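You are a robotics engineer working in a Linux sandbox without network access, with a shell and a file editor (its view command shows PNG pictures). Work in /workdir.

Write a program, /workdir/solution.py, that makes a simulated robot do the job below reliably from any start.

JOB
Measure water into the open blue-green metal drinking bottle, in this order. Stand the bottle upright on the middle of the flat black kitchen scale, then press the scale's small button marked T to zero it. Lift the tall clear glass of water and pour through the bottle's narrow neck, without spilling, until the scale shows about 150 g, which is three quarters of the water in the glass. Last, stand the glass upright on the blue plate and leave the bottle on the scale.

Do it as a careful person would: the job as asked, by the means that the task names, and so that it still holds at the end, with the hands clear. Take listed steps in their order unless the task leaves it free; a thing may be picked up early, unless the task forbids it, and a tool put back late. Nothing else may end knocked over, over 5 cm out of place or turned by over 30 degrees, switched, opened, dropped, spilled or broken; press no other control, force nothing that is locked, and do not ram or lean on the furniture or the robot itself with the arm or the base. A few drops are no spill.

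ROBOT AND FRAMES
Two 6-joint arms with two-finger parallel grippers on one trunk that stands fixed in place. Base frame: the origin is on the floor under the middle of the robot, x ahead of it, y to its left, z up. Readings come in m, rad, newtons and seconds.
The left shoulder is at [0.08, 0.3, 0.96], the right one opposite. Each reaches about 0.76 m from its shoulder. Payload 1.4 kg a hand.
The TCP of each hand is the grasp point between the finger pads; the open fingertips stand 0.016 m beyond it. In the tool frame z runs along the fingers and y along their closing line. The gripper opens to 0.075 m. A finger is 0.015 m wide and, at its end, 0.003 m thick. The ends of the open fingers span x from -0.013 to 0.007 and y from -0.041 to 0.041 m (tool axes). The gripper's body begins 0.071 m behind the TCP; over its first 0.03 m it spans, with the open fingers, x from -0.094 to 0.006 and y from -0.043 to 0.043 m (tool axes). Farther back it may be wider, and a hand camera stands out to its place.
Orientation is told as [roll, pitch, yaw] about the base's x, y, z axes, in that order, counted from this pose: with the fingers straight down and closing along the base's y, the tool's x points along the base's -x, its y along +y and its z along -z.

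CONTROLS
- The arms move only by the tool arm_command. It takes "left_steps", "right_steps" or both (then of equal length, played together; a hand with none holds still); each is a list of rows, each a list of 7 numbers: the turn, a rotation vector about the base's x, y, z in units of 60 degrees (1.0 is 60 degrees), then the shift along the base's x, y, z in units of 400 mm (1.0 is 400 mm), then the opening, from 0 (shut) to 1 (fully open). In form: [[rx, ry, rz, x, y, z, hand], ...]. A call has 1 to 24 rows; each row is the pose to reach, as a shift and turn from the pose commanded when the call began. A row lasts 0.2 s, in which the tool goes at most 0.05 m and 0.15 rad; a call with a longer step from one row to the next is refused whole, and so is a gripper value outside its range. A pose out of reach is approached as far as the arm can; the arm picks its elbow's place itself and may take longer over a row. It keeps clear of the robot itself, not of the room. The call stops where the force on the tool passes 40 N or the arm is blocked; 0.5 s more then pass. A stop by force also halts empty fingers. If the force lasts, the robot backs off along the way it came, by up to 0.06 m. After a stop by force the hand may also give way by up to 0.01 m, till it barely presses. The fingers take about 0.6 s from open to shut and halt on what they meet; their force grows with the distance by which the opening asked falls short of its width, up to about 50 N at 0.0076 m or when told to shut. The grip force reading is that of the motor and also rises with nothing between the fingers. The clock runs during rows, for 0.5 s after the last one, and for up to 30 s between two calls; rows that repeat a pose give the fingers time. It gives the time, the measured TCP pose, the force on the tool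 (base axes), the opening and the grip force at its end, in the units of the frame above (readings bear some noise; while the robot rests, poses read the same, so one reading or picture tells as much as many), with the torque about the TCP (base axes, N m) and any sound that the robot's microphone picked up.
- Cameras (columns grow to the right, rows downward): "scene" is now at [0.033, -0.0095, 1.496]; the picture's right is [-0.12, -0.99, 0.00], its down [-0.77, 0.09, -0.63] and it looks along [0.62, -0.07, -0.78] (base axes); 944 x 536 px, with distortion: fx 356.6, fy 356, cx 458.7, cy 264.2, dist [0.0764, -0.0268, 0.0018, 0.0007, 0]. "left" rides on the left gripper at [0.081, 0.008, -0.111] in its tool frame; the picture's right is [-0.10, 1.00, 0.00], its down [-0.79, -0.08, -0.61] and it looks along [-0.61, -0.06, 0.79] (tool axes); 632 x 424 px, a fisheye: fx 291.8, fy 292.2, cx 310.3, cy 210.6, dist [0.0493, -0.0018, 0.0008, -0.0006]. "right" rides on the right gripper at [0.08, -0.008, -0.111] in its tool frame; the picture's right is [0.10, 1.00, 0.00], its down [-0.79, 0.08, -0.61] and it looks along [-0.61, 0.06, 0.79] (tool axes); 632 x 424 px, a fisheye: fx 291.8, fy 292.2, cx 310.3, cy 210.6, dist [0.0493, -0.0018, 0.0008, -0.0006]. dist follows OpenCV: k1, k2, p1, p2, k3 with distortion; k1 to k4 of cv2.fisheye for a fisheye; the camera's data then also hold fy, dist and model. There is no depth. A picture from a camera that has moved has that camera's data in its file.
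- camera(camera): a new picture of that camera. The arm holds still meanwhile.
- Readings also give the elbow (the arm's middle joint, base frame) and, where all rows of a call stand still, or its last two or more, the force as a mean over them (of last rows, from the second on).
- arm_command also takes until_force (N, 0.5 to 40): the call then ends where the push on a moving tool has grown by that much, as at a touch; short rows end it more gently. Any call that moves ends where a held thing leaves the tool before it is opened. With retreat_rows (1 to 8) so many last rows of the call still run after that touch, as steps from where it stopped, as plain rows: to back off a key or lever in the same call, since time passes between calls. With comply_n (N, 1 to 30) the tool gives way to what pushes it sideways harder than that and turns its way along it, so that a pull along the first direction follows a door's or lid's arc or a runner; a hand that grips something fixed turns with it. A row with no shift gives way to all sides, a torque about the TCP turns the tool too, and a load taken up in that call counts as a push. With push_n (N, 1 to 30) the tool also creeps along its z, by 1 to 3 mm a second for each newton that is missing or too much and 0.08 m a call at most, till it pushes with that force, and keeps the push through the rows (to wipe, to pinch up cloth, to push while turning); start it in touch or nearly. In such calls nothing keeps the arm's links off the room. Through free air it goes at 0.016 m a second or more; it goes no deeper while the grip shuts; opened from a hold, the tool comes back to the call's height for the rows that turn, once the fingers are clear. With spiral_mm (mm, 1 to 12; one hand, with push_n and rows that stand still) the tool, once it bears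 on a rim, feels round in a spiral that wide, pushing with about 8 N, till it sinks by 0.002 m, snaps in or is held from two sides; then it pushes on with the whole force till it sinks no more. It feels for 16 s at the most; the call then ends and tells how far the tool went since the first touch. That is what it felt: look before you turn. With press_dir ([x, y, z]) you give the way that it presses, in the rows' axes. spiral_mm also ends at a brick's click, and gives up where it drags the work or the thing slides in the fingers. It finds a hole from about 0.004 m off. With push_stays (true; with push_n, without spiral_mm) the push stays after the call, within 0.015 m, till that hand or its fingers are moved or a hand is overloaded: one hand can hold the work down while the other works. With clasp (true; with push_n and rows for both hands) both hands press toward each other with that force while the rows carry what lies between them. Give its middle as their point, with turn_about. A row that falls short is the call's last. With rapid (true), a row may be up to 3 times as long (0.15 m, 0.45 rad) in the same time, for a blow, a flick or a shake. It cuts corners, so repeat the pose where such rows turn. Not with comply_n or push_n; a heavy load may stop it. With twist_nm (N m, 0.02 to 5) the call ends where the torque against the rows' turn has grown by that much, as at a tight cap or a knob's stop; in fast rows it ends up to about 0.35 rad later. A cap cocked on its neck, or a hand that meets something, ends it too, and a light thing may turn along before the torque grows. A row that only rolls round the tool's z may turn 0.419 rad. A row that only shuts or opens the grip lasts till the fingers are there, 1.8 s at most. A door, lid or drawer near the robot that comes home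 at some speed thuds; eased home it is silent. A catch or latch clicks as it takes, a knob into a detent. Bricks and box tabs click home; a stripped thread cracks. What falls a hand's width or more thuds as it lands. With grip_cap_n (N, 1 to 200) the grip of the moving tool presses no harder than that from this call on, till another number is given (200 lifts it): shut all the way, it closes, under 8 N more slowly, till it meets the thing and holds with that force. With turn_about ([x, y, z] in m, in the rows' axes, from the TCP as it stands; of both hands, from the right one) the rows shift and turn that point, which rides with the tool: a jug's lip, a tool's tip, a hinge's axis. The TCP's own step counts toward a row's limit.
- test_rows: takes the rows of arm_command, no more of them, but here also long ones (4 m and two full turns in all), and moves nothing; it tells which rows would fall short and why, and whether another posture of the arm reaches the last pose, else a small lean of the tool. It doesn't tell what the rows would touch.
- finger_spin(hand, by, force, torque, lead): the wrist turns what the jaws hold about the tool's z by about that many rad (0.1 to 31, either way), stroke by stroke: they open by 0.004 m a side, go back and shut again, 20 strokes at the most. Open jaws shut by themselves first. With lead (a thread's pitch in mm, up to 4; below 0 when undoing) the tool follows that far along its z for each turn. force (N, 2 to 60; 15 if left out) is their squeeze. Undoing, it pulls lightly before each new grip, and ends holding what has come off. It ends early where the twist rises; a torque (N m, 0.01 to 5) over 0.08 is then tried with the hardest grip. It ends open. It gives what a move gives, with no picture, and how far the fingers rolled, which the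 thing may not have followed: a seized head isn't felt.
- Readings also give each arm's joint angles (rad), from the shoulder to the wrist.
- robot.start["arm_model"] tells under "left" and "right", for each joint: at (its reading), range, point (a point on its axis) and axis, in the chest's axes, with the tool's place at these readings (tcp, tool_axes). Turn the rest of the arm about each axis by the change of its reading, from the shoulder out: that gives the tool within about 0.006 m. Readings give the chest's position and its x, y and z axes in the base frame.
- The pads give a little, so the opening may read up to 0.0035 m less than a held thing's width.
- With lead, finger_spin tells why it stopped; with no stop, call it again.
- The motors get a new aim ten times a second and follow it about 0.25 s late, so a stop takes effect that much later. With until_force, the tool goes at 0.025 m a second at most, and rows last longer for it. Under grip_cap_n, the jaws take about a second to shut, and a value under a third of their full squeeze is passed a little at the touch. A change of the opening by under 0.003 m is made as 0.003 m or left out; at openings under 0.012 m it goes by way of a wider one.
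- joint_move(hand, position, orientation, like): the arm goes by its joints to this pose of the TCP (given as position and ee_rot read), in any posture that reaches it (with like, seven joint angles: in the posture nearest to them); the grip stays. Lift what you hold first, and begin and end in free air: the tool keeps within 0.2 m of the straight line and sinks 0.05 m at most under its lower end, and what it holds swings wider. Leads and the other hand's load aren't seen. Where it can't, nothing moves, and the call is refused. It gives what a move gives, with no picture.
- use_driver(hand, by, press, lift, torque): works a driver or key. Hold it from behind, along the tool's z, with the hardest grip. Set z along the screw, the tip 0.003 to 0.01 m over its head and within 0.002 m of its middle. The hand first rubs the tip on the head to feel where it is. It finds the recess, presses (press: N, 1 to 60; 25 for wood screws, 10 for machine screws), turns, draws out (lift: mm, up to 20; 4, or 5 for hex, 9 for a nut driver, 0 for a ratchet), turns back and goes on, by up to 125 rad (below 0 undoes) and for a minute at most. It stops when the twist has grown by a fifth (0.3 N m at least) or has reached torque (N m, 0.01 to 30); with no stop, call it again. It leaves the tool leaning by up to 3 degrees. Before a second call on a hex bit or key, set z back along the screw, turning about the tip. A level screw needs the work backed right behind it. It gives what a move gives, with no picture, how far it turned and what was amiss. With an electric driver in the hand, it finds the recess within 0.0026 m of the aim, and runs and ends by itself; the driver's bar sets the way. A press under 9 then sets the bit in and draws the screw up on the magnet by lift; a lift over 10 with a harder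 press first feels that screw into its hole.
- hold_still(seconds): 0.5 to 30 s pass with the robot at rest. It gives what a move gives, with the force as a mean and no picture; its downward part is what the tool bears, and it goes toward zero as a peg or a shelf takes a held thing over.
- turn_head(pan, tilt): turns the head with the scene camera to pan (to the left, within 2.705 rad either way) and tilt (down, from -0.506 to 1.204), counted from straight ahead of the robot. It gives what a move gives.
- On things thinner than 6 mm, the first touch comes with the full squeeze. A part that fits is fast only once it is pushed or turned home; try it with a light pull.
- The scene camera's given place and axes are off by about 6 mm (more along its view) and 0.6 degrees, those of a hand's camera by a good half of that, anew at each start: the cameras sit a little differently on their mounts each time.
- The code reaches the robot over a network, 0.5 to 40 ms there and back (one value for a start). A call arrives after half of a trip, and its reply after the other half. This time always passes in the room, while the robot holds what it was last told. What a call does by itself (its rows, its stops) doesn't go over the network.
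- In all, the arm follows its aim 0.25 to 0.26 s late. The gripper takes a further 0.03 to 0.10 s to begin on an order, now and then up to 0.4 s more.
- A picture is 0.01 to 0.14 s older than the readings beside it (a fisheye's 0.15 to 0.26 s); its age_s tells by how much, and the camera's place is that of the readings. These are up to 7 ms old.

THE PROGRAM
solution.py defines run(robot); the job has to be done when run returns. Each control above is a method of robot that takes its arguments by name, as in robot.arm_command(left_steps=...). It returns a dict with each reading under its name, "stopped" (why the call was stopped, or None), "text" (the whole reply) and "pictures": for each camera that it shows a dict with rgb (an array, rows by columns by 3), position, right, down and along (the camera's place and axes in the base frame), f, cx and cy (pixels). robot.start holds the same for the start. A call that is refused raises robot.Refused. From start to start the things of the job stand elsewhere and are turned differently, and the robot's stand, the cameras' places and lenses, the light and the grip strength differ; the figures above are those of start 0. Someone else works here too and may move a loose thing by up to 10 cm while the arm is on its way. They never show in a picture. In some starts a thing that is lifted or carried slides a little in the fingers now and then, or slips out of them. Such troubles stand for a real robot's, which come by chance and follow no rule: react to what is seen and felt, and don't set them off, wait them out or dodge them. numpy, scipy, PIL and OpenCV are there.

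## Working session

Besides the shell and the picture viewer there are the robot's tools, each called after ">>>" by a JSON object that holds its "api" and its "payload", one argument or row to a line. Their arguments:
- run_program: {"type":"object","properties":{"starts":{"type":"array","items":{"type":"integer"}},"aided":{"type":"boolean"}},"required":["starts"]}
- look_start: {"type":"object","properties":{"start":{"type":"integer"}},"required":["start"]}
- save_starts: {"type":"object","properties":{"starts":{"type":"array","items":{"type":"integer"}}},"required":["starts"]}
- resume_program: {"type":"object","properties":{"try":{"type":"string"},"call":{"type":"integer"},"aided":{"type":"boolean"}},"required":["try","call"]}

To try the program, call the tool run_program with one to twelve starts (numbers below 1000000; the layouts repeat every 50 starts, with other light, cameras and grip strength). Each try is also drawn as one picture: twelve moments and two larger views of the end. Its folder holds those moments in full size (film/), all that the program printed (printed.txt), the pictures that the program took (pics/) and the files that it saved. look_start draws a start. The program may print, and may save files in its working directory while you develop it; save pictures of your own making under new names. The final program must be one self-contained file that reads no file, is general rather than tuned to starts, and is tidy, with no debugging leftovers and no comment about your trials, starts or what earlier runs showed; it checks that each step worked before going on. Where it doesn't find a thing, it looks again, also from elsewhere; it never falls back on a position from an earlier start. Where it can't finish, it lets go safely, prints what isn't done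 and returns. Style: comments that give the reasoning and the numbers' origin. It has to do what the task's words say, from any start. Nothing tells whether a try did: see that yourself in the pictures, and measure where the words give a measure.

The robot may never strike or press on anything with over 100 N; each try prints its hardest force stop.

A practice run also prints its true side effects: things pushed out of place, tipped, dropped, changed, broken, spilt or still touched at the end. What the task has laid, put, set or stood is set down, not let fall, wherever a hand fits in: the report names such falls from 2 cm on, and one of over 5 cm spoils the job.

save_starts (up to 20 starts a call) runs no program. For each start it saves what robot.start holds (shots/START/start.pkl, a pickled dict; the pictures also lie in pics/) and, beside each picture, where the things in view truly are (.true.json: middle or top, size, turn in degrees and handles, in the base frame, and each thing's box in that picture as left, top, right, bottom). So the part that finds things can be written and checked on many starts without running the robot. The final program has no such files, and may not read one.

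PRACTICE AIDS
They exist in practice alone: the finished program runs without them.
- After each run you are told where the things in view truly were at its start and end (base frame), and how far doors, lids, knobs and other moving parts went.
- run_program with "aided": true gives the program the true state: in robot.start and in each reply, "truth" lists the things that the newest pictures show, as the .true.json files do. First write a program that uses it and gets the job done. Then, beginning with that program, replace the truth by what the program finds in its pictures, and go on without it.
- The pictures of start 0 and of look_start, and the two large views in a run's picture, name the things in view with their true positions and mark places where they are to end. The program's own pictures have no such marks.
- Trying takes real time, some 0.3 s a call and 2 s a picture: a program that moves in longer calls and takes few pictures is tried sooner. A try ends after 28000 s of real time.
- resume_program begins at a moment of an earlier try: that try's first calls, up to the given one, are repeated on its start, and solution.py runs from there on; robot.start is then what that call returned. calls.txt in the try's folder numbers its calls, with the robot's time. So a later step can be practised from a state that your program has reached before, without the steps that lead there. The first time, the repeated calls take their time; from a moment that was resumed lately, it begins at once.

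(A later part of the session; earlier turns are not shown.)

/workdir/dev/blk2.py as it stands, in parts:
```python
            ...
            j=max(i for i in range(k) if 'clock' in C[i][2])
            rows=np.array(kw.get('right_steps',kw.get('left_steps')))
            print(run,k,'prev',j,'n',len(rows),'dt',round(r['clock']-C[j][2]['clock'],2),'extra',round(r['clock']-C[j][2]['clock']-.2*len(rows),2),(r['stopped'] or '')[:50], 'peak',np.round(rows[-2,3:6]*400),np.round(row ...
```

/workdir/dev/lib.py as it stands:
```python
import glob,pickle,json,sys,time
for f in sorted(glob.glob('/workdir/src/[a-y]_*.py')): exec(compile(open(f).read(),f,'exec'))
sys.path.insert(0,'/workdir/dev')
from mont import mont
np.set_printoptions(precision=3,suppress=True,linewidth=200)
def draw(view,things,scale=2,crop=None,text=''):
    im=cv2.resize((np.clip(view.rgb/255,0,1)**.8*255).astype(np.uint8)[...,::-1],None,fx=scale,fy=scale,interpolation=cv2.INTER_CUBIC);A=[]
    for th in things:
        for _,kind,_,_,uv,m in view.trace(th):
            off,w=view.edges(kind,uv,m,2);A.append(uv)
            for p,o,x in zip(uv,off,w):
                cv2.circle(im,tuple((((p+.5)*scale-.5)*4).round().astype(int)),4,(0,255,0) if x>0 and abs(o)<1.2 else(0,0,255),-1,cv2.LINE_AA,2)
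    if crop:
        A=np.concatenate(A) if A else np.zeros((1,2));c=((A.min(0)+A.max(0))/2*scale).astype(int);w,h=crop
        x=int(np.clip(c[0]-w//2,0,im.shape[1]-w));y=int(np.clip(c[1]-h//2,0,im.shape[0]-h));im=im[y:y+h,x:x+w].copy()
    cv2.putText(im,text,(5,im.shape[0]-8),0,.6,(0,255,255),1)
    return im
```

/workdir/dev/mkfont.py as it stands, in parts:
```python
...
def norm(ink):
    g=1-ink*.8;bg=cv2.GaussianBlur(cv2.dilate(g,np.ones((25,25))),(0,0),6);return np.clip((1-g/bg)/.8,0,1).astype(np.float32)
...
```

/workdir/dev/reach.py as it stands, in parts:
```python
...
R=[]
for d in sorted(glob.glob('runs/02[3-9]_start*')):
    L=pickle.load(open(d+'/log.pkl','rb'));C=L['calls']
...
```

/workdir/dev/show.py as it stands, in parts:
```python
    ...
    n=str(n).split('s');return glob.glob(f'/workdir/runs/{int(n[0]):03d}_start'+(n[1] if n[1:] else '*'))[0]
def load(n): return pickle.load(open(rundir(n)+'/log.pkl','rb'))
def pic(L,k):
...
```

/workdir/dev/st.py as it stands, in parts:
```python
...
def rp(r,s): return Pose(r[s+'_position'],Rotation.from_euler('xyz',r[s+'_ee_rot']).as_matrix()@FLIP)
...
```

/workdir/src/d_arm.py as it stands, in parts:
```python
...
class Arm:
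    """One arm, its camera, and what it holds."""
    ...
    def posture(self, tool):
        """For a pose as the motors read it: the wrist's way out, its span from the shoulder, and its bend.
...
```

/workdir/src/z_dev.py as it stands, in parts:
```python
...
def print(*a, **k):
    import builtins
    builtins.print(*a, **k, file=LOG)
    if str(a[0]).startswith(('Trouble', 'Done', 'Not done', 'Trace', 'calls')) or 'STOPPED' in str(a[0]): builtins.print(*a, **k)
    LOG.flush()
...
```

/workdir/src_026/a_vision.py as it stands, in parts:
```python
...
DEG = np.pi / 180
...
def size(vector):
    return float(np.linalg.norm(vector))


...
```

```bash
cd /workdir && cat dev/st.py; python3 dev/st.py 27s30 160 226 | cut -c1-230; python3 dev/st.py 27s39 79 112 | cut -c1-230
```

```text
import sys;sys.path.insert(0,'/workdir/dev')
from show import *
def r0(x): return '['+' '.join(str(int(round(v))) for v in x)+']'
def rp(r,s): return Pose(r[s+'_position'],Rotation.from_euler('xyz',r[s+'_ee_rot']).as_matrix()@FLIP)
def steps(L,a=0,b=9999,name='tall glass',only=None):
    C=L['calls'];S=L['steps']
    for i,(k,side,w,ask,before,goal,lead) in enumerate(S):
        if not a<=k<b or k>=len(C): continue
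        e=k
        while e+1<min(len(C),S[i+1][0] if i+1<len(S) else 1e9) and C[e+1][0] in('joint_move','arm_command'): e+=1
        r=C[e][2];now=rp(r,side);got=now.beyond(Pose(*before));lag=Pose(*goal).beyond(now);T=[t for t in r.get('truth',[]) if t['name']==name]
        print(k,side[0],f'w{w:.1f}',f'h{e-k+1}' if C[k][0]=='joint_move' else f"n{len(C[k][1][side+'_steps'])}",'ask',r0(ask[:3]*1000),r0(ask[3:]/DEG),'err',r0((got-ask)[:3]*1000),r0((got-ask)[3:]/DEG),'unf',r0((lag-lead)[:3]*1000),f"q3 {r[side+'_joint angles'][3]:.2f}",(r0(np.array(T[0]['centre'])*1000)+f"t{T[0].get('tilt')}") if T else '','STOP' if r['stopped'] else '','OOR' if 'out of reach' in r['text'] else '',r.get('heard',''))
if __name__=='__main__': steps(load(sys.argv[1]),int(sys.argv[2]),int(sys.argv[3]),*sys.argv[4:])
161 r w4.3 h2 ask [0 0 2] [-3 -2 0] err [-1 -2 3] [0 0 0] unf [-6 -4 5] q3 0.67 [731 -38 1151]t60   
165 r w4.3 h1 ask [1 2 -2] [-3 -2 0] err [-1 -1 5] [0 0 0] unf [-6 -3 1] q3 0.70 [732 -37 1156]t63   
168 r w4.3 h1 ask [1 1 -5] [-2 0 0] err [-1 0 2] [0 0 0] unf [-1 0 -11] q3 0.72 [732 -38 1155]t65   
171 r w4.3 h1 ask [1 0 -1] [-2 -1 0] err [-1 -1 3] [0 0 0] unf [0 1 -14] q3 0.73 [732 -39 1158]t67   
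174 r w4.2 h1 ask [1 2 -2] [-2 -1 0] err [1 1 -6] [-1 1 0] unf [-1 1 -8] q3 0.71 [734 -39 1151]t69   
177 r w4.1 h2 ask [-2 0 7] [-1 -1 0] err [0 0 -2] [0 0 0] unf [-9 -3 12] q3 0.72 [734 -39 1155]t70   
181 r w3.9 h1 ask [0 0 3] [-2 -1 0] err [0 -1 1] [0 0 0] unf [-9 -1 11] q3 0.72 [733 -40 1162]t73   
184 r w3.8 h1 ask [0 2 0] [-2 -1 0] err [-1 -1 8] [1 -1 0] unf [-7 0 4] q3 0.73 [732 -39 1170]t75   
187 r w3.6 h2 ask [1 2 -7] [-2 0 0] err [-1 -1 5] [0 -1 0] unf [-1 4 -11] q3 0.76 [731 -39 1170]t77   
195 r w3.2 h1 ask [1 2 -4] [-2 0 0] err [-1 0 1] [0 0 0] unf [0 4 -12] q3 0.77 [731 -38 1168]t79   
201 r w3.1 h1 ask [1 1 0] [-2 -1 0] err [0 0 -1] [0 0 0] unf [-1 4 -7] q3 0.76 [732 -36 1168]t80   
207 r w2.9 h1 ask [0 0 1] [-1 -1 0] err [0 0 0] [0 0 0] unf [-1 2 -5] q3 0.76 [731 -37 1170]t82   
212 r w2.8 h7 ask [3 -9 -11] [21 14 0] err [0 5 -9] [0 2 0] unf [-1 -5 17] q3 0.48 [730 -33 1138]t55   
220 r w2.8 h1 ask [-1 -7 9] [2 -3 -1] err [-4 -3 15] [2 -2 0] unf [-3 -5 1] q3 0.65 [727 -41 1133]t54   
222 r w2.8 h2 ask [5 3 -15] [-2 1 0] err [-1 -1 1] [0 0 0] unf [2 0 -7] q3 0.62 [730 -41 1144]t54   
225 r w2.8 h7 ask [-19 -88 -23] [21 13 0] err [-13 -5 -5] [0 0 0] unf [1 1 6] q3 1.22 [696 -122 1107]t29   
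80 r w0.0 n13 ask [20 191 -43] [0 -17 49] err [-10 -97 23] [0 9 -24] unf [10 99 -23] q3 2.53 [355 -161 985]t0  OOR 
81 r w0.0 n8 ask [10 105 -25] [0 -9 26] err [-10 -105 24] [0 9 -26] unf [11 105 -24] q3 2.53 [355 -161 985]t0  OOR 
82 r w0.0 n8 ask [10 105 -24] [0 -9 26] err [-10 -105 24] [0 9 -26] unf [11 105 -24] q3 2.53 [355 -161 985]t0  OOR 
83 r w0.0 n8 ask [10 105 -24] [0 -9 26] err [-11 -104 24] [0 9 -26] unf [11 105 -24] q3 2.53 [355 -161 985]t0  OOR 
84 r w0.0 n8 ask [11 104 -24] [0 -9 26] err [-11 -104 24] [0 9 -26] unf [11 105 -24] q3 2.53 [355 -161 985]t0  OOR 
85 r w0.0 n8 ask [11 104 -24] [0 -9 26] err [-11 -104 24] [0 9 -26] unf [11 105 -24] q3 2.53 [355 -161 985]t0  OOR 
86 r w0.0 n8 ask [11 104 -24] [0 -9 26] err [-10 -104 24] [0 9 -26] unf [11 105 -24] q3 2.53 [355 -161 985]t0  OOR 
89 r w0.0 n9 ask [1 50 -15] [2 -6 12] err [-1 -50 15] [-2 6 -12] unf [2 50 -15] q3 2.53 [355 -161 985]t0  OOR 
90 r w0.0 n9 ask [1 50 -15] [2 -6 12] err [-1 -50 15] [-2 6 -12] unf [2 50 -15] q3 2.53 [355 -161 985]t0  OOR 
91 r w0.0 n9 ask [1 50 -15] [2 -6 12] err [-1 -50 15] [-2 6 -12] unf [2 50 -15] q3 2.53 [355 -161 985]t0  OOR 
92 r w0.0 n9 ask [1 50 -15] [2 -6 12] err [-1 -50 15] [-2 6 -12] unf [2 50 -15] q3 2.53 [355 -161 985]t0  OOR 
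93 r w0.0 n9 ask [1 50 -15] [2 -6 12] err [-1 -50 15] [-2 6 -12] unf [1 50 -15] q3 2.53 [355 -161 985]t0  OOR 
94 r w0.0 n9 ask [1 50 -15] [2 -6 12] err [-1 -50 15] [-2 6 -12] unf [1 50 -15] q3 2.53 [355 -161 985]t0  OOR 
95 r w0.0 n9 ask [1 50 -15] [2 -6 12] err [-1 -50 15] [-2 6 -12] unf [1 50 -15] q3 2.53 [355 -161 985]t0  OOR 
96 r w0.0 n9 ask [1 50 -15] [2 -6 12] err [-1 -50 15] [-2 6 -12] unf [1 50 -15] q3 2.53 [355 -161 985]t0  OOR 
97 r w0.0 n9 ask [1 50 -15] [2 -6 12] err [-1 -50 15] [-2 6 -12] unf [1 50 -15] q3 2.53 [355 -161 985]t0  OOR 
98 r w0.0 n9 ask [1 50 -15] [2 -6 12] err [-1 -50 15] [-2 6 -12] unf [1 50 -15] q3 2.53 [355 -161 985]t0  OOR 
99 r w0.0 n9 ask [1 50 -15] [2 -6 12] err [-1 -50 15] [-2 6 -12] unf [1 50 -15] q3 2.53 [355 -161 985]t0  OOR 
100 r w0.0 n9 ask [1 50 -15] [2 -6 12] err [-1 -50 15] [-2 6 -12] unf [1 50 -15] q3 2.53 [355 -161 985]t0  OOR 
101 r w0.0 n9 ask [1 50 -15] [2 -6 12] err [-1 -50 15] [-2 6 -12] unf [1 50 -15] q3 2.53 [355 -161 985]t0  OOR 
102 r w0.0 n9 ask [1 50 -15] [2 -6 12] err [-1 -50 15] [-2 6 -12] unf [1 50 -15] q3 2.53 [355 -161 985]t0  OOR 
103 r w0.0 n9 ask [1 50 -15] [2 -6 12] err [-1 -50 15] [-2 6 -12] unf [1 50 -15] q3 2.53 [355 -161 985]t0  OOR 
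104 r w0.0 n9 ask [1 50 -15] [2 -6 12] err [-1 -50 15] [-2 6 -12] unf [1 50 -15] q3 2.53 [355 -161 985]t0  OOR 
105 r w0.0 n9 ask [1 50 -15] [2 -6 12] err [-1 -50 15] [-2 6 -12] unf [1 50 -15] q3 2.53 [355 -161 985]t0  OOR 
106 r w0.0 n9 ask [1 50 -15] [2 -6 12] err [-1 -50 15] [-2 6 -12] unf [1 50 -15] q3 2.53 [355 -161 985]t0  OOR 
107 r w0.0 n9 ask [1 50 -15] [2 -6 12] err [-1 -50 15] [-2 6 -12] unf [1 50 -15] q3 2.53 [355 -161 985]t0  OOR 
108 r w0.0 n9 ask [1 50 -15] [2 -6 12] err [-1 -50 15] [-2 6 -12] unf [1 50 -15] q3 2.53 [355 -161 985]t0  OOR 
109 r w0.0 n9 ask [1 50 -15] [2 -6 12] err [-1 -50 15] [-2 6 -12] unf [1 50 -15] q3 2.53 [355 -161 985]t0  OOR 
```

```bash
cd /workdir && python3 dev/stream.py 27s30 27s37 27s7 27s24 27s27 27s29 27s31 27s34 27s35 27s36 27s38 27s39 2>&1 | cut -c1-200; python3 dev/liptrue.py 27s30 27s37 27s7 27s24 27s27 27s29 27s31 27s34 27s35 27s36 27s38 27s39 | cut -c1-200
```

```text
27s30  a0.74 l0.67 h36 67:-10(5)w2 69:-6(10)w2 71:-6(9)w2 73:-6(11)w2 75:-16(-3)w0 77:-8(9)w2
27s37  a0.70 l0.71 h35 69:-4(6)w1 71:-4(9)w2 73:-7(5)w2 75:-2(8)w2 77:-3(9)w2 79:-2(10)w2 79:-5(6)w2 81:-5(5)w1
27s7   a0.68 l0.74 h33 67:-3(6)w2 69:-5(4)w2 71:-1(9)w2 73:-4(5)w2 75:-1(9)w3 77:-2(7)w3 77:-4(5)w2 79:-4(6)w2 79:1(12)w2 79:-11(-5)w1
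27s24  a0.77 l0.63 h22 69:1(5)w3 71:2(6)w2 73:-0(3)w4 75:-0(5)w3 77:2(9)w3 79:-4(-1)w2 80:-1(3)w2 81:20(35)w0
27s27  a0.77 l0.64 h28 66:-1(6)w3 69:4(11)w3 71:0(6)w4 73:3(10)w2 75:5(11)w3 75:-0(3)w1 75:13(23)w2 79:1(6)w2 79:-1(2)w2
27s29  a0.76 l0.64 h23 65:-2(6)w2 67:1(9)w2 69:0(10)w3 71:-3(6)w2 73:2(11)w3 75:0(8)w2 75:-3(4)w2 79:3(12)w2 79:-1(4)w2 80:-5(-2)w2
27s31  a0.82 l0.58 h27 65:1(3)w2 67:3(6)w2 69:6(10)w3 71:3(7)w4 73:5(11)w3 75:6(10)w2 75:3(6)w2 79:3(5)w2 79:2(5)w2
27s34  a0.76 l0.65 h24 65:3(12)w3 67:3(11)w2 69:2(8)w2 71:2(11)w3 73:2(11)w2 75:2(9)w2 75:5(13)w2 77:-0(5)w2
27s35  a0.77 l0.64 h23 65:-2(5)w2 67:-2(5)w2 69:4(14)w2 71:1(9)w2 73:0(7)w2 75:-0(5)w2 77:-0(8)w2 79:-0(9)w2
27s36  a0.83 l0.55 h21 65:2(14)w2 67:-1(8)w2 69:2(12)w2 73:3(12)w3 75:1(10)w3 75:2(11)w2 75:10(26)w2 77:3(12)w2 77:-1(6)w2 79:2(10)w2
27s38  a0.76 l0.65 h24 67:0(8)w2 69:5(14)w3 71:4(9)w3 73:7(13)w3 75:5(10)w2 75:5(8)w2 75:3(6)w2 79:7(14)w1 79:3(7)w1
27s39  a0.81 l0.59 h24 65:3(9)w2 67:4(11)w3 69:4(12)w3 71:3(9)w4 73:4(11)w4 75:-1(2)w2 75:2(8)w2 77:2(8)w2 79:0(5)w2
27s30  45:[-4 0 0]    57:[-4 1 1]    67:[-3 -3 0]   73:[-4 -5 0]   77:[-4 -5 0]   81:[-3 -5 2]   true@75 [ -4.4 -14.9  30.6]
27s37  45:[-2 1 3]    57:[2 5 0]     67:[0 0 1]     73:[-1 -2 1]   77:[-1 -3 1]   81:[-1 -2 1]   true@75 [ -1.4 -11.2  30.2]
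27s7   45:[-2 -2 1]   57:[0 0 0]     67:[0 0 1]     73:[-1 -1 0]   77:[-1 -2 1]   81:[-1 -1 2]   true@75 [-0.4 -9.8 26.9]
27s24  45:[0 1 0]     57:[-1 0 2]    67:[1 3 3]     73:[1 2 3]     77:[1 0 3]     81:[1 0 4]     true@75 [ 0.9 -5.5 22.7]
27s27  45:[-1 1 4]    57:[1 3 1]     67:[0 0 3]     73:[1 1 2]     77:[2 1 2]     81:[3 2 2]     true@75 [ 1.3 -6.  24.5]
27s29  45:[-4 2 3]    57:[-3 1 1]    67:[-2 0 2]    73:[-2 1 4]    77:[-2 1 3]    81:[-2 0 3]    true@75 [-2.4 -5.1 21.5]
27s31  45:[0 1 1]     57:[0 0 1]     67:[1 4 2]     73:[1 4 3]     77:[1 4 3]     81:[2 6 2]     true@75 [ 1.4 -2.1 21.3]
27s34  45:[-3 1 4]    57:[-2 1 3]    67:[0 1 2]     73:[-1 1 4]    77:[-1 2 3]    81:[-1 1 4]    true@75 [-0.3 -5.5 23.4]
27s35  45:[-3 1 3]    57:[-4 0 3]    67:[-2 2 2]    73:[-1 2 3]    77:[-2 -1 1]   81:[-2 0 2]    true@75 [-1.6 -5.9 22.2]
27s36  45:[-2 3 1]    57:[-2 2 2]    67:[-2 0 3]    73:[-2 1 2]    77:[-1 2 3]    81:[-1 2 2]    true@75 [-1.4 -5.3 20.5]
27s38  45:[-3 2 3]    57:[0 2 2]     67:[0 1 2]     73:[0 4 3]     77:[-1 3 2]    81:[-1 3 3]    true@75 [-0.7 -3.2 22.4]
27s39  45:[-7 0 3]    57:[-2 0 3]    67:[-1 3 4]    73:[-1 2 3]    77:[0 3 3]     81:[-1 4 4]    true@75 [-0.7 -3.3 21.2]
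{'name': 'tall glass', 'centre': [0.583, -0.121, 1.16], 'size': [0.064, 0.062, 0.15], 'yaw': 29.0, 'tilt': 82, 'foot_top_z': [1.108, 1.212]}
```

```bash
cd /workdir && python3 - <<'EOF'
import sys;sys.path.insert(0,'/workdir/dev')
from show import *
from st import rp
np.set_printoptions(precision=3,suppress=True,linewidth=200)
for d in sorted(glob.glob('runs/02[3-9]_start*')):
    L=pickle.load(open(d+'/log.pkl','rb'));C=L['calls'];last=-9
    class Rb: pass
    r0=Rb();r0.start=C[0][2]
    for k,(n,kw,r) in enumerate(C):
        if 'out of reach' in r.get('text',''):
            if k-last>3:
                side='left' if 'left_steps' in kw else 'right';A=Arm(r0,side);P=rp(r,side);out,span,bend=A.posture(P)
                t=r['text'];i=t.index('out of reach')
                print(d[5:],k,side,P.p,np.round(np.array(r[side+'_joint angles'])/DEG),'out',round(size(out),3),'span',round(span,3),'bend',round(bend/DEG),'|',t[max(0,i-60):i+160].replace('\n',' '))
            last=k
EOF
```

```text
023_start8 72 right [ 0.252 -0.294  1.062] [ 43. -69.   0. 144.  39. 145.  22.] out 0.062 span 0.217 bend 53 | , 0.382] right_elbow: [-0.1059, -0.4541, 1.0551] right hand out of reach, approached as far as the arm can: row 5 (row 5: the arm would meet the robot's body; short by 0.03 m and 0.07 rad) right joints allow a turn about
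024_start7 1 left [0.251 0.302 1.025] [ -0.  -6.   0. 100.  87.  90.  -1.] out 0.24 span 0.377 bend 101 |  1.571, -0.012] left_elbow: [0.0529, 0.3, 1.2231] left hand out of reach, approached as far as the arm can: row 8 (row 8: joint 4 at its end (1 is at the shoulder); short by 0.003 m and 0.0 rad) right_position: [0.3975, 
025_start33 78 right [ 0.263 -0.311  1.056] [ -7. -72.   0. 146.  34.  85.   1.] out 0.056 span 0.211 bend 47 | , 0.014] right_elbow: [-0.1701, -0.2719, 1.0399] right hand out of reach, approached as far as the arm can: row 7 (row 7: the arm would meet the robot's body; short by 0.024 m and 0.122 rad) right joints allow a turn abo
025_start7 1 left [0.251 0.302 1.025] [ -0.  -6.   0. 100.  87.  90.  -1.] out 0.239 span 0.377 bend 101 |  1.571, -0.014] left_elbow: [0.0529, 0.3, 1.2231] left hand out of reach, approached as far as the arm can: row 8 (row 8: joint 4 at its end (1 is at the shoulder); short by 0.003 m and 0.0 rad) right_position: [0.3975, 
027_start35 76 right [ 0.259 -0.313  1.06 ] [ -7. -73.   0. 145.  35.  86.   1.] out 0.052 span 0.214 bend 49 | 9, 0.017] right_elbow: [-0.1699, -0.2701, 1.038] right hand out of reach, approached as far as the arm can: row 7 (row 7: the arm would meet the robot's body; short by 0.022 m and 0.105 rad) right joints allow a turn abo
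027_start39 80 right [ 0.261 -0.306  1.059] [ -5. -72.   0. 145.  35.  86.   1.] out 0.054 span 0.214 bend 49 | .496, 0.01] right_elbow: [-0.1709, -0.278, 1.04] right hand out of reach, approached as far as the arm can: row 7 (row 7: the arm would meet the robot's body; short by 0.027 m and 0.122 rad) right joints allow a turn abo
027_start39 145 right [ 0.246 -0.355  1.061] [-28. -72.   0. 143.  37.  77.  -0.] out 0.05 span 0.221 bend 51 |  -0.007] right_elbow: [-0.1449, -0.1918, 1.0399] right hand out of reach, approached as far as the arm can: row 5 (row 5: the arm would meet the robot's body; short by 0.023 m and 0.105 rad) right joints allow a turn abo
027_start7 1 left [0.251 0.301 1.025] [ -0.  -6.   0. 100.  87.  90.  -1.] out 0.24 span 0.377 bend 101 | , 1.571, -0.01] left_elbow: [0.0539, 0.3, 1.2231] left hand out of reach, approached as far as the arm can: row 8 (row 8: joint 4 at its end (1 is at the shoulder); short by 0.003 m and 0.0 rad) right_position: [0.3975, 
```

```bash
cd /workdir && python3 - <<'EOF'
import sys;sys.path.insert(0,'/workdir/dev')
from show import *
from st import rp
np.set_printoptions(precision=3,suppress=True,linewidth=200)
rows=[]
for d in sorted(glob.glob('runs/02[3-9]_start*')):
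    L=pickle.load(open(d+'/log.pkl','rb'));C=L['calls']
    class Rb: pass
    r0=Rb();r0.start=C[0][2];seen=set()
    for k,(n,kw,r) in enumerate(C):
        for side in('left','right'):
          if side+'_steps' in kw and r[side+'_joint angles'][1]<-62*DEG:
            A=Arm(r0,side);P=rp(r,side);out,span,bend=A.posture(P);q=np.round(np.array(r[side+'_joint angles'])/DEG)
            key=tuple(np.round(q/3))
            if key in seen: continue
            seen.add(key);rows.append((q[1],f"{d[5:]} {k} {side} {P.p} {q} out {size(out):.3f} span {span:.3f} elbow {r[side+'_elbow']} {'OOR' if 'out of reach' in r['text'] else ''}"))
for _,t in sorted(rows)[:40]: print(t)
EOF
python3 - <<'EOF'
import json,glob,numpy as np
o=[]
for s in range(40):
    T={t['name']:t for t in json.load(open(f'/workdir/shots/{s}/pics/000_scene.true.json'))['things']}
    g=np.array(T['tall glass']['centre'][:2]);b=np.array(T['drinking bottle']['centre'][:2])
    o.append((round(float(np.linalg.norm(g-[.06,-.3])),3),s,g.tolist(),round(float(np.linalg.norm(b-[.06,.3])),3)))
print(sorted(o)[:10]);print(sorted(x[3] for x in o)[:6])
EOF
```

```text
027_start31 14 left [0.282 0.247 1.069] [ 16. -80.   0. 158.  12.  92.  -2.] out 0.061 span 0.158 elbow [-0.171, 0.3641, 1.006] 
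027_start39 258 right [ 0.263 -0.198  1.042] [ 34. -80.   0. 160.  14. 101.   3.] out 0.065 span 0.149 elbow [-0.139, -0.4341, 1.0071] 
025_start6 85 right [ 0.282 -0.266  1.035] [  8. -79.   0. 159.  17.  88.   0.] out 0.066 span 0.154 elbow [-0.1771, -0.331, 1.0121] 
027_start39 257 right [ 0.263 -0.198  1.042] [ 36. -79.   0. 160.  14. 104.   2.] out 0.066 span 0.149 elbow [-0.1331, -0.4421, 1.0089] 
026_start23 79 right [ 0.28  -0.295  1.047] [  1. -78.   0. 156.  20.  90.   0.] out 0.061 span 0.167 elbow [-0.1789, -0.3051, 1.013] 
027_start31 13 left [0.286 0.249 1.069] [ 14. -78.   0. 158.  11.  90.  -3.] out 0.066 span 0.160 elbow [-0.171, 0.3559, 1.0161] 
024_start11 84 right [ 0.293 -0.285  1.042] [  3. -77.   0. 159.  13.  89.   0.] out 0.072 span 0.153 elbow [-0.1759, -0.3139, 1.0211] 
024_start11 85 right [ 0.292 -0.286  1.042] [  4. -77.   0. 159.  14.  91.   0.] out 0.071 span 0.153 elbow [-0.1769, -0.3159, 1.0201] 
025_start33 110 right [ 0.274 -0.26   1.052] [ 12. -77.   0. 154.  23.  92.   1.] out 0.060 span 0.178 elbow [-0.1719, -0.3489, 1.0211] 
025_start6 88 right [ 0.283 -0.259  1.024] [ 14. -77.   0. 160.  17.  94.  -0.] out 0.071 span 0.152 elbow [-0.1701, -0.3559, 1.021] 
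027_start35 89 right [ 0.27  -0.261  1.058] [  5. -77.   0. 152.  25.  84.   2.] out 0.056 span 0.184 elbow [-0.176, -0.3212, 1.02] 
027_start35 90 right [ 0.276 -0.229  1.061] [ 11. -77.   0. 156.  15.  81.   2.] out 0.065 span 0.165 elbow [-0.173, -0.346, 1.0181] 
024_start11 13 left [0.284 0.266 1.053] [  8. -76.   0. 155.  18.  89.   1.] out 0.067 span 0.171 elbow [-0.1739, 0.3318, 1.0252] 
024_start11 83 right [ 0.292 -0.288  1.036] [  3. -76.   0. 160.  14.  90.  -1.] out 0.073 span 0.152 elbow [-0.176, -0.3129, 1.023] 
025_start33 111 right [ 0.282 -0.222  1.049] [ 20. -76.   0. 160.  11.  91.  -2.] out 0.073 span 0.152 elbow [-0.1618, -0.3821, 1.0218] 
027_start39 254 right [ 0.277 -0.204  1.046] [ 25. -76.   0. 160.  11.  92.   3.] out 0.074 span 0.152 elbow [-0.1538, -0.399, 1.025] 
024_start11 80 right [ 0.299 -0.284  1.034] [  3. -74.   0. 160.  11.  89.   0.] out 0.080 span 0.151 elbow [-0.1729, -0.3131, 1.035] 
027_start35 87 right [ 0.261 -0.305  1.061] [ -5. -74.   0. 146.  34.  86.   1.] out 0.052 span 0.211 elbow [-0.1731, -0.2809, 1.0341] OOR
027_start35 88 right [ 0.261 -0.304  1.061] [ -4. -74.   0. 146.  34.  87.   1.] out 0.052 span 0.211 elbow [-0.1729, -0.2828, 1.0342] OOR
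027_start39 261 right [ 0.274 -0.191  1.038] [ 37. -74.   0. 161.   9. 105.   4.] out 0.080 span 0.147 elbow [-0.1278, -0.4399, 1.0319] 
025_start33 99 right [ 0.264 -0.308  1.056] [ -5. -73.   0. 146.  33.  86.   1.] out 0.056 span 0.209 elbow [-0.1711, -0.278, 1.0391] OOR
027_start35 76 right [ 0.259 -0.313  1.06 ] [ -7. -73.   0. 145.  35.  86.   1.] out 0.052 span 0.214 elbow [-0.1699, -0.2701, 1.038] OOR
027_start35 77 right [ 0.26  -0.311  1.06 ] [ -7. -73.   0. 145.  34.  86.   1.] out 0.052 span 0.214 elbow [-0.1711, -0.272, 1.0369] OOR
027_start38 79 right [ 0.288 -0.246  1.049] [ 12. -73.   0. 156.  15.  89.   1.] out 0.075 span 0.167 elbow [-0.167, -0.35, 1.035] 
027_start39 203 right [ 0.249 -0.348  1.062] [-23. -73.   0. 144.  36.  80.   1.] out 0.049 span 0.219 elbow [-0.154, -0.2081, 1.037] OOR
027_start39 95 right [ 0.261 -0.305  1.058] [ -5. -73.   0. 145.  34.  86.   1.] out 0.054 span 0.213 elbow [-0.1711, -0.282, 1.0389] OOR
024_start11 89 right [ 0.306 -0.287  1.039] [  3. -72.   0. 160.   8.  90.  -0.] out 0.085 span 0.149 elbow [-0.1711, -0.3119, 1.0421] 
025_start33 78 right [ 0.263 -0.311  1.056] [ -7. -72.   0. 146.  34.  85.   1.] out 0.056 span 0.211 elbow [-0.1701, -0.2719, 1.0399] OOR
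026_start13 11 left [0.29  0.244 1.054] [ 14. -72.   0. 155.  15.  91.   1.] out 0.077 span 0.170 elbow [-0.164, 0.356, 1.0409] 
027_start39 145 right [ 0.246 -0.355  1.061] [-28. -72.   0. 143.  37.  77.  -0.] out 0.050 span 0.221 elbow [-0.1449, -0.1918, 1.0399] OOR
027_start39 80 right [ 0.261 -0.306  1.059] [ -5. -72.   0. 145.  35.  86.   1.] out 0.054 span 0.214 elbow [-0.1709, -0.278, 1.04] OOR
024_start10 78 right [ 0.302 -0.259  1.035] [  8. -71.   0. 160.   9.  88.   1.] out 0.086 span 0.151 elbow [-0.168, -0.3321, 1.0461] 
024_start11 88 right [ 0.308 -0.285  1.032] [  4. -71.   0. 161.   7.  91.  -0.] out 0.088 span 0.146 elbow [-0.169, -0.3168, 1.0449] 
025_start28 78 right [ 0.294 -0.223  1.036] [ 17. -71.   0. 160.   9.  89.   1.] out 0.086 span 0.151 elbow [-0.159, -0.369, 1.045] 
025_start6 91 right [ 0.298 -0.257  1.022] [ 11. -71.   0. 160.  12.  91.  -0.] out 0.086 span 0.150 elbow [-0.166, -0.3438, 1.0439] 
026_start16 11 left [0.276 0.201 1.054] [ 24. -71.   0. 155.  15.  89.   1.] out 0.079 span 0.173 elbow [-0.1509, 0.3928, 1.0438] 
027_start27 94 right [ 0.303 -0.259  1.036] [  5. -71.   0. 160.   8.  85.   3.] out 0.087 span 0.150 elbow [-0.1689, -0.3207, 1.0449] 
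024_start2 83 right [ 0.307 -0.288  1.041] [  3. -70.   0. 158.   9.  90.   0.] out 0.088 span 0.157 elbow [-0.1681, -0.3101, 1.0501] 
026_start12 80 right [ 0.307 -0.289  1.034] [  3. -70.   0. 160.   8.  90.   1.] out 0.088 span 0.151 elbow [-0.168, -0.3098, 1.049] 
027_start24 78 right [ 0.295 -0.232  1.049] [ 16. -70.   0. 157.  11.  89.   0.] out 0.085 span 0.165 elbow [-0.16, -0.362, 1.0501] 
[(0.314, 33, [0.354, -0.19], 0.492), (0.315, 6, [0.37, -0.244], 0.436), (0.326, 39, [0.355, -0.161], 0.415), (0.327, 11, [0.387, -0.282], 0.388), (0.331, 28, [0.375, -0.199], 0.476), (0.337, 27, [0.392, -0.243], 0.484), (0.338, 10, [0.395, -0.254], 0.438), (0.338, 12, [0.397, -0.281], 0.483), (0.348, 29, [0.389, -0.187], 0.522), (0.349, 35, [0.391, -0.189], 0.494)]
[0.36, 0.388, 0.391, 0.402, 0.415, 0.417]
```

```bash
cd /workdir && python3 dev/st.py 27s30 246 275 | cut -c1-200; python3 dev/st.py 27s37 244 268 | cut -c1-200; grep -n -A6 -B6 "STOPPED" runs/027_start36/notes.txt | cut -c1-200; python3 dev/st.py 27s36 98 112 | cut -c1-200; cat runs/027_start36/printed.txt | head; ls runs/027_start36
```

```text
247 r w2.8 h5 ask [57 -29 -48] [0 0 -5] err [-1 -1 0] [0 1 0] unf [4 -2 1] q3 0.80 [744 -142 1039]t1   
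253 r w2.8 h2 ask [19 -9 -16] [0 -1 -1] err [1 -2 5] [0 -1 0] unf [2 -1 -1] q3 0.67 [764 -153 1027]t0   
257 r w2.8 h1 ask [9 4 -20] [0 0 0] err [1 0 2] [0 0 0] unf [1 1 -1] q3 0.57 [774 -152 1014]t1   
259 r w2.8 h1 ask [-1 0 -4] [0 0 0] err [1 1 5] [0 -1 0] unf [-2 0 5] q3 0.59 [774 -152 1009]t1   
260 r w2.8 h1 ask [0 0 -4] [0 0 0] err [0 0 -2] [0 0 0] unf [-2 0 7] q3 0.64 [774 -151 1005]t1   
261 r w2.8 h1 ask [-1 0 -4] [0 1 0] err [-1 -1 1] [0 0 0] unf [-1 2 -6] q3 0.62 [772 -152 1002]t1   
262 r w2.8 h1 ask [0 1 -4] [0 0 0] err [-1 0 4] [0 0 0] unf [-2 1 1] q3 0.64 [772 -152 1001]t1   
263 r w2.8 h1 ask [0 0 -4] [0 0 0] err [0 1 0] [0 0 0] unf [-2 1 6] q3 0.68 [772 -152 997]t0   
264 r w2.8 h1 ask [1 -1 -4] [0 0 0] err [0 -1 7] [0 -1 0] unf [0 0 -12] q3 0.69 [773 -151 1000]t1   
265 r w2.8 h1 ask [0 0 -4] [0 0 0] err [-1 -1 -2] [0 0 0] unf [0 1 -3] q3 0.71 [772 -151 994]t0   
266 r w2.8 h1 ask [0 0 -4] [0 0 0] err [0 1 2] [0 0 0] unf [-1 0 -3] q3 0.72 [772 -151 993]t0   
267 r w2.8 h1 ask [0 0 -4] [0 0 0] err [0 0 3] [0 0 0] unf [-1 0 -3] q3 0.73 [772 -151 992]t0   
268 r w2.8 h1 ask [0 0 -4] [0 0 0] err [1 1 4] [0 -1 0] unf [-2 -1 -5] q3 0.75 [773 -151 992]t1   
269 r w0.0 n6 ask [0 0 0] [0 0 0] err [0 -1 -2] [0 -1 0] unf [0 0 -3] q3 0.78 [774 -151 992]t1   
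270 r w0.0 n4 ask [0 0 0] [0 0 0] err [0 0 0] [0 0 0] unf [0 -1 -1] q3 0.78 [776 -150 991]t0   
271 r w0.0 n8 ask [-57 -13 12] [0 0 0] err [0 1 -9] [0 1 0] unf [-1 -1 12] q3 1.30 [776 -150 991]t0   
272 r w0.0 n7 ask [-55 -13 19] [0 -1 0] err [0 -1 3] [0 0 0] unf [-1 1 0] q3 1.63 [776 -150 991]t0   
273 r w0.0 n13 ask [-262 -145 22] [1 12 -24] err [-1 -1 8] [1 -2 0] unf [0 -2 -6] q3 2.35 [776 -150 991]t0   
274 r w0.0 n8 ask [-156 -83 7] [0 8 -14] err [-3 0 -10] [1 2 -1] unf [0 -2 7] q3 2.33 [776 -150 991]t0   
249 r w2.9 h2 ask [33 -10 -18] [0 -1 -2] err [0 -1 -2] [0 0 0] unf [1 -2 -2] q3 0.73 [764 -151 1022]t2   
253 r w2.9 h1 ask [10 3 -13] [0 -1 0] err [0 0 1] [0 0 0] unf [1 0 -3] q3 0.66 [774 -149 1010]t2   
255 r w2.9 h1 ask [0 0 -4] [0 -1 0] err [2 0 5] [0 -1 0] unf [-4 -1 8] q3 0.71 [778 -148 1010]t1   
256 r w2.9 h1 ask [0 0 -4] [0 0 0] err [0 0 -1] [0 0 0] unf [-3 -1 9] q3 0.72 [777 -148 1006]t1   
257 r w2.9 h1 ask [-2 0 -4] [0 1 0] err [0 1 -1] [0 0 0] unf [-3 -1 9] q3 0.75 [776 -148 1000]t1   
258 r w2.9 h1 ask [0 -1 -4] [0 0 0] err [0 0 0] [0 0 0] unf [-2 -1 5] q3 0.76 [775 -148 996]t1   
259 r w2.9 h1 ask [0 0 -4] [0 0 0] err [0 -1 1] [0 0 0] unf [-2 -1 5] q3 0.78 [774 -148 993]t1   
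260 r w2.9 h1 ask [0 0 -4] [0 0 0] err [1 0 2] [0 0 0] unf [-3 0 4] q3 0.79 [775 -148 992]t1   
261 r w2.9 h1 ask [0 0 -4] [0 0 0] err [0 1 4] [0 -1 0] unf [-3 -1 -1] q3 0.81 [776 -148 992]t1   
262 r w2.9 h1 ask [0 0 -4] [0 0 0] err [0 0 4] [0 0 0] unf [-3 -1 -4] q3 0.81 [777 -148 992]t1   
263 r w0.0 n7 ask [0 0 0] [0 0 0] err [0 1 -2] [0 0 0] unf [0 -1 -3] q3 0.82 [777 -148 992]t1   
264 r w0.0 n4 ask [0 0 0] [0 0 0] err [0 0 0] [0 0 0] unf [0 0 -1] q3 0.82 [778 -146 991]t0   
265 r w0.0 n8 ask [-58 -12 12] [0 0 0] err [0 0 -7] [0 1 0] unf [-1 0 10] q3 1.32 [778 -146 991]t0   
266 r w0.0 n7 ask [-56 -12 18] [0 -1 0] err [1 0 0] [0 0 0] unf [-2 -1 3] q3 1.65 [778 -146 991]t0   
267 r w0.0 n13 ask [-261 -146 25] [2 11 -24] err [1 -1 10] [1 -2 0] unf [-2 -2 -8] q3 2.36 [778 -146 991]t0   
35-26 c88 sight [0.85,0.75] err[-4. 2.7 -2.8][-0.4 0.3 1.5] gl[-4.1 3.2 0. ] bo[-6.4 3.6 0.5]
36-27 c90 sight [0.7,0.81] err[-2.3 3.6 -2.1][-0.5 0.4 1.6] gl[-4.1 3.2 0. ] bo[-5.7 4.3 0.5]
37-28 c99 grip [] gl[-2.3 3. 1.7]t1.2/0 (0.41, 0.31, -6.5) h[2.3 0.8]p-9
38-29 c100 follow [0.97,0.29] bo[-6.3 3.1 0.5]
39-pour [ 0. 25.] 0.0
40-30 c105 grip [] gl[-1.1 3.2 1.6]t1.5/1 (0.41, 0.41, -0.5) h[2.3 0.9]p-10
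41:c106 STOPPED stopped (right hand): the held thing left the tool; the commanded pose is now the measured one
42-Trouble: the glass slipped out of the fingers.
43-31 c117 survey [[0.93,0.13],[0.79,0.17],[0.98],[0.87,0.46]] bl[-3.1 4.3 0. ] bo[-6.4 3.2 0.5] gl[-4.2 3.6 0. ]
44-watch 0.17
45-32 c120 sight [0.91,0.74] err[-5.1 6.7 -3.2][-1.9 3.8 1.4] bo[-6.4 3.2 0.5] sc[-4.7 3.1 0. ]
46-33 c121 weigh [0.0] sc[-6. 3.5 0. ]
47-pick glass yaw off 0 cost 0.2
101 r w4.3 h4 ask [14 31 -1] [0 0 14] err [0 -1 -1] [0 0 0] unf [-1 -1 1] q3 2.32 [504 -232 1015]t1   
106 r w4.3 h1 ask [14 32 -1] [0 0 14] err [-3 -23 37] [0 -8 -10] unf [1 22 -43] q3 2.27 [516 -225 985]t0 STOP  
107 r w0.0 n4 ask [0 0 0] [0 0 0] err [0 0 -1] [0 0 0] unf [2 -1 -1] q3 2.27 [516 -225 985]t0   
108 r w0.0 n8 ask [-54 -22 12] [0 0 0] err [-2 0 1] [0 0 0] unf [0 -1 -3] q3 2.42 [516 -225 985]t0   
109 r w0.0 n7 ask [-54 -23 12] [0 0 0] err [0 1 2] [0 0 0] unf [-2 -1 -5] q3 2.49 [516 -225 985]t0   
110 r w0.0 n13 ask [-147 -130 -30] [3 24 -46] err [0 0 -8] [1 1 0] unf [-2 -1 4] q3 2.35 [516 -225 985]t0   
111 l w0.0 n4 ask [0 0 0] [0 0 0] err [0 1 -1] [0 0 0] unf [-1 1 3] q3 2.03 [516 -225 985]t0   
c106 STOPPED stopped (right hand): the held thing left the tool; the commanded pose is now the measured one
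Trouble: the glass slipped out of the fingers.
Done: the scale shows 146 g.
calls 306 wall 1647 began 16:37:52 ended 17:06:01
calls.txt
film
film.png
log.pkl
notes.txt
pics
printed.txt
solution.py
```

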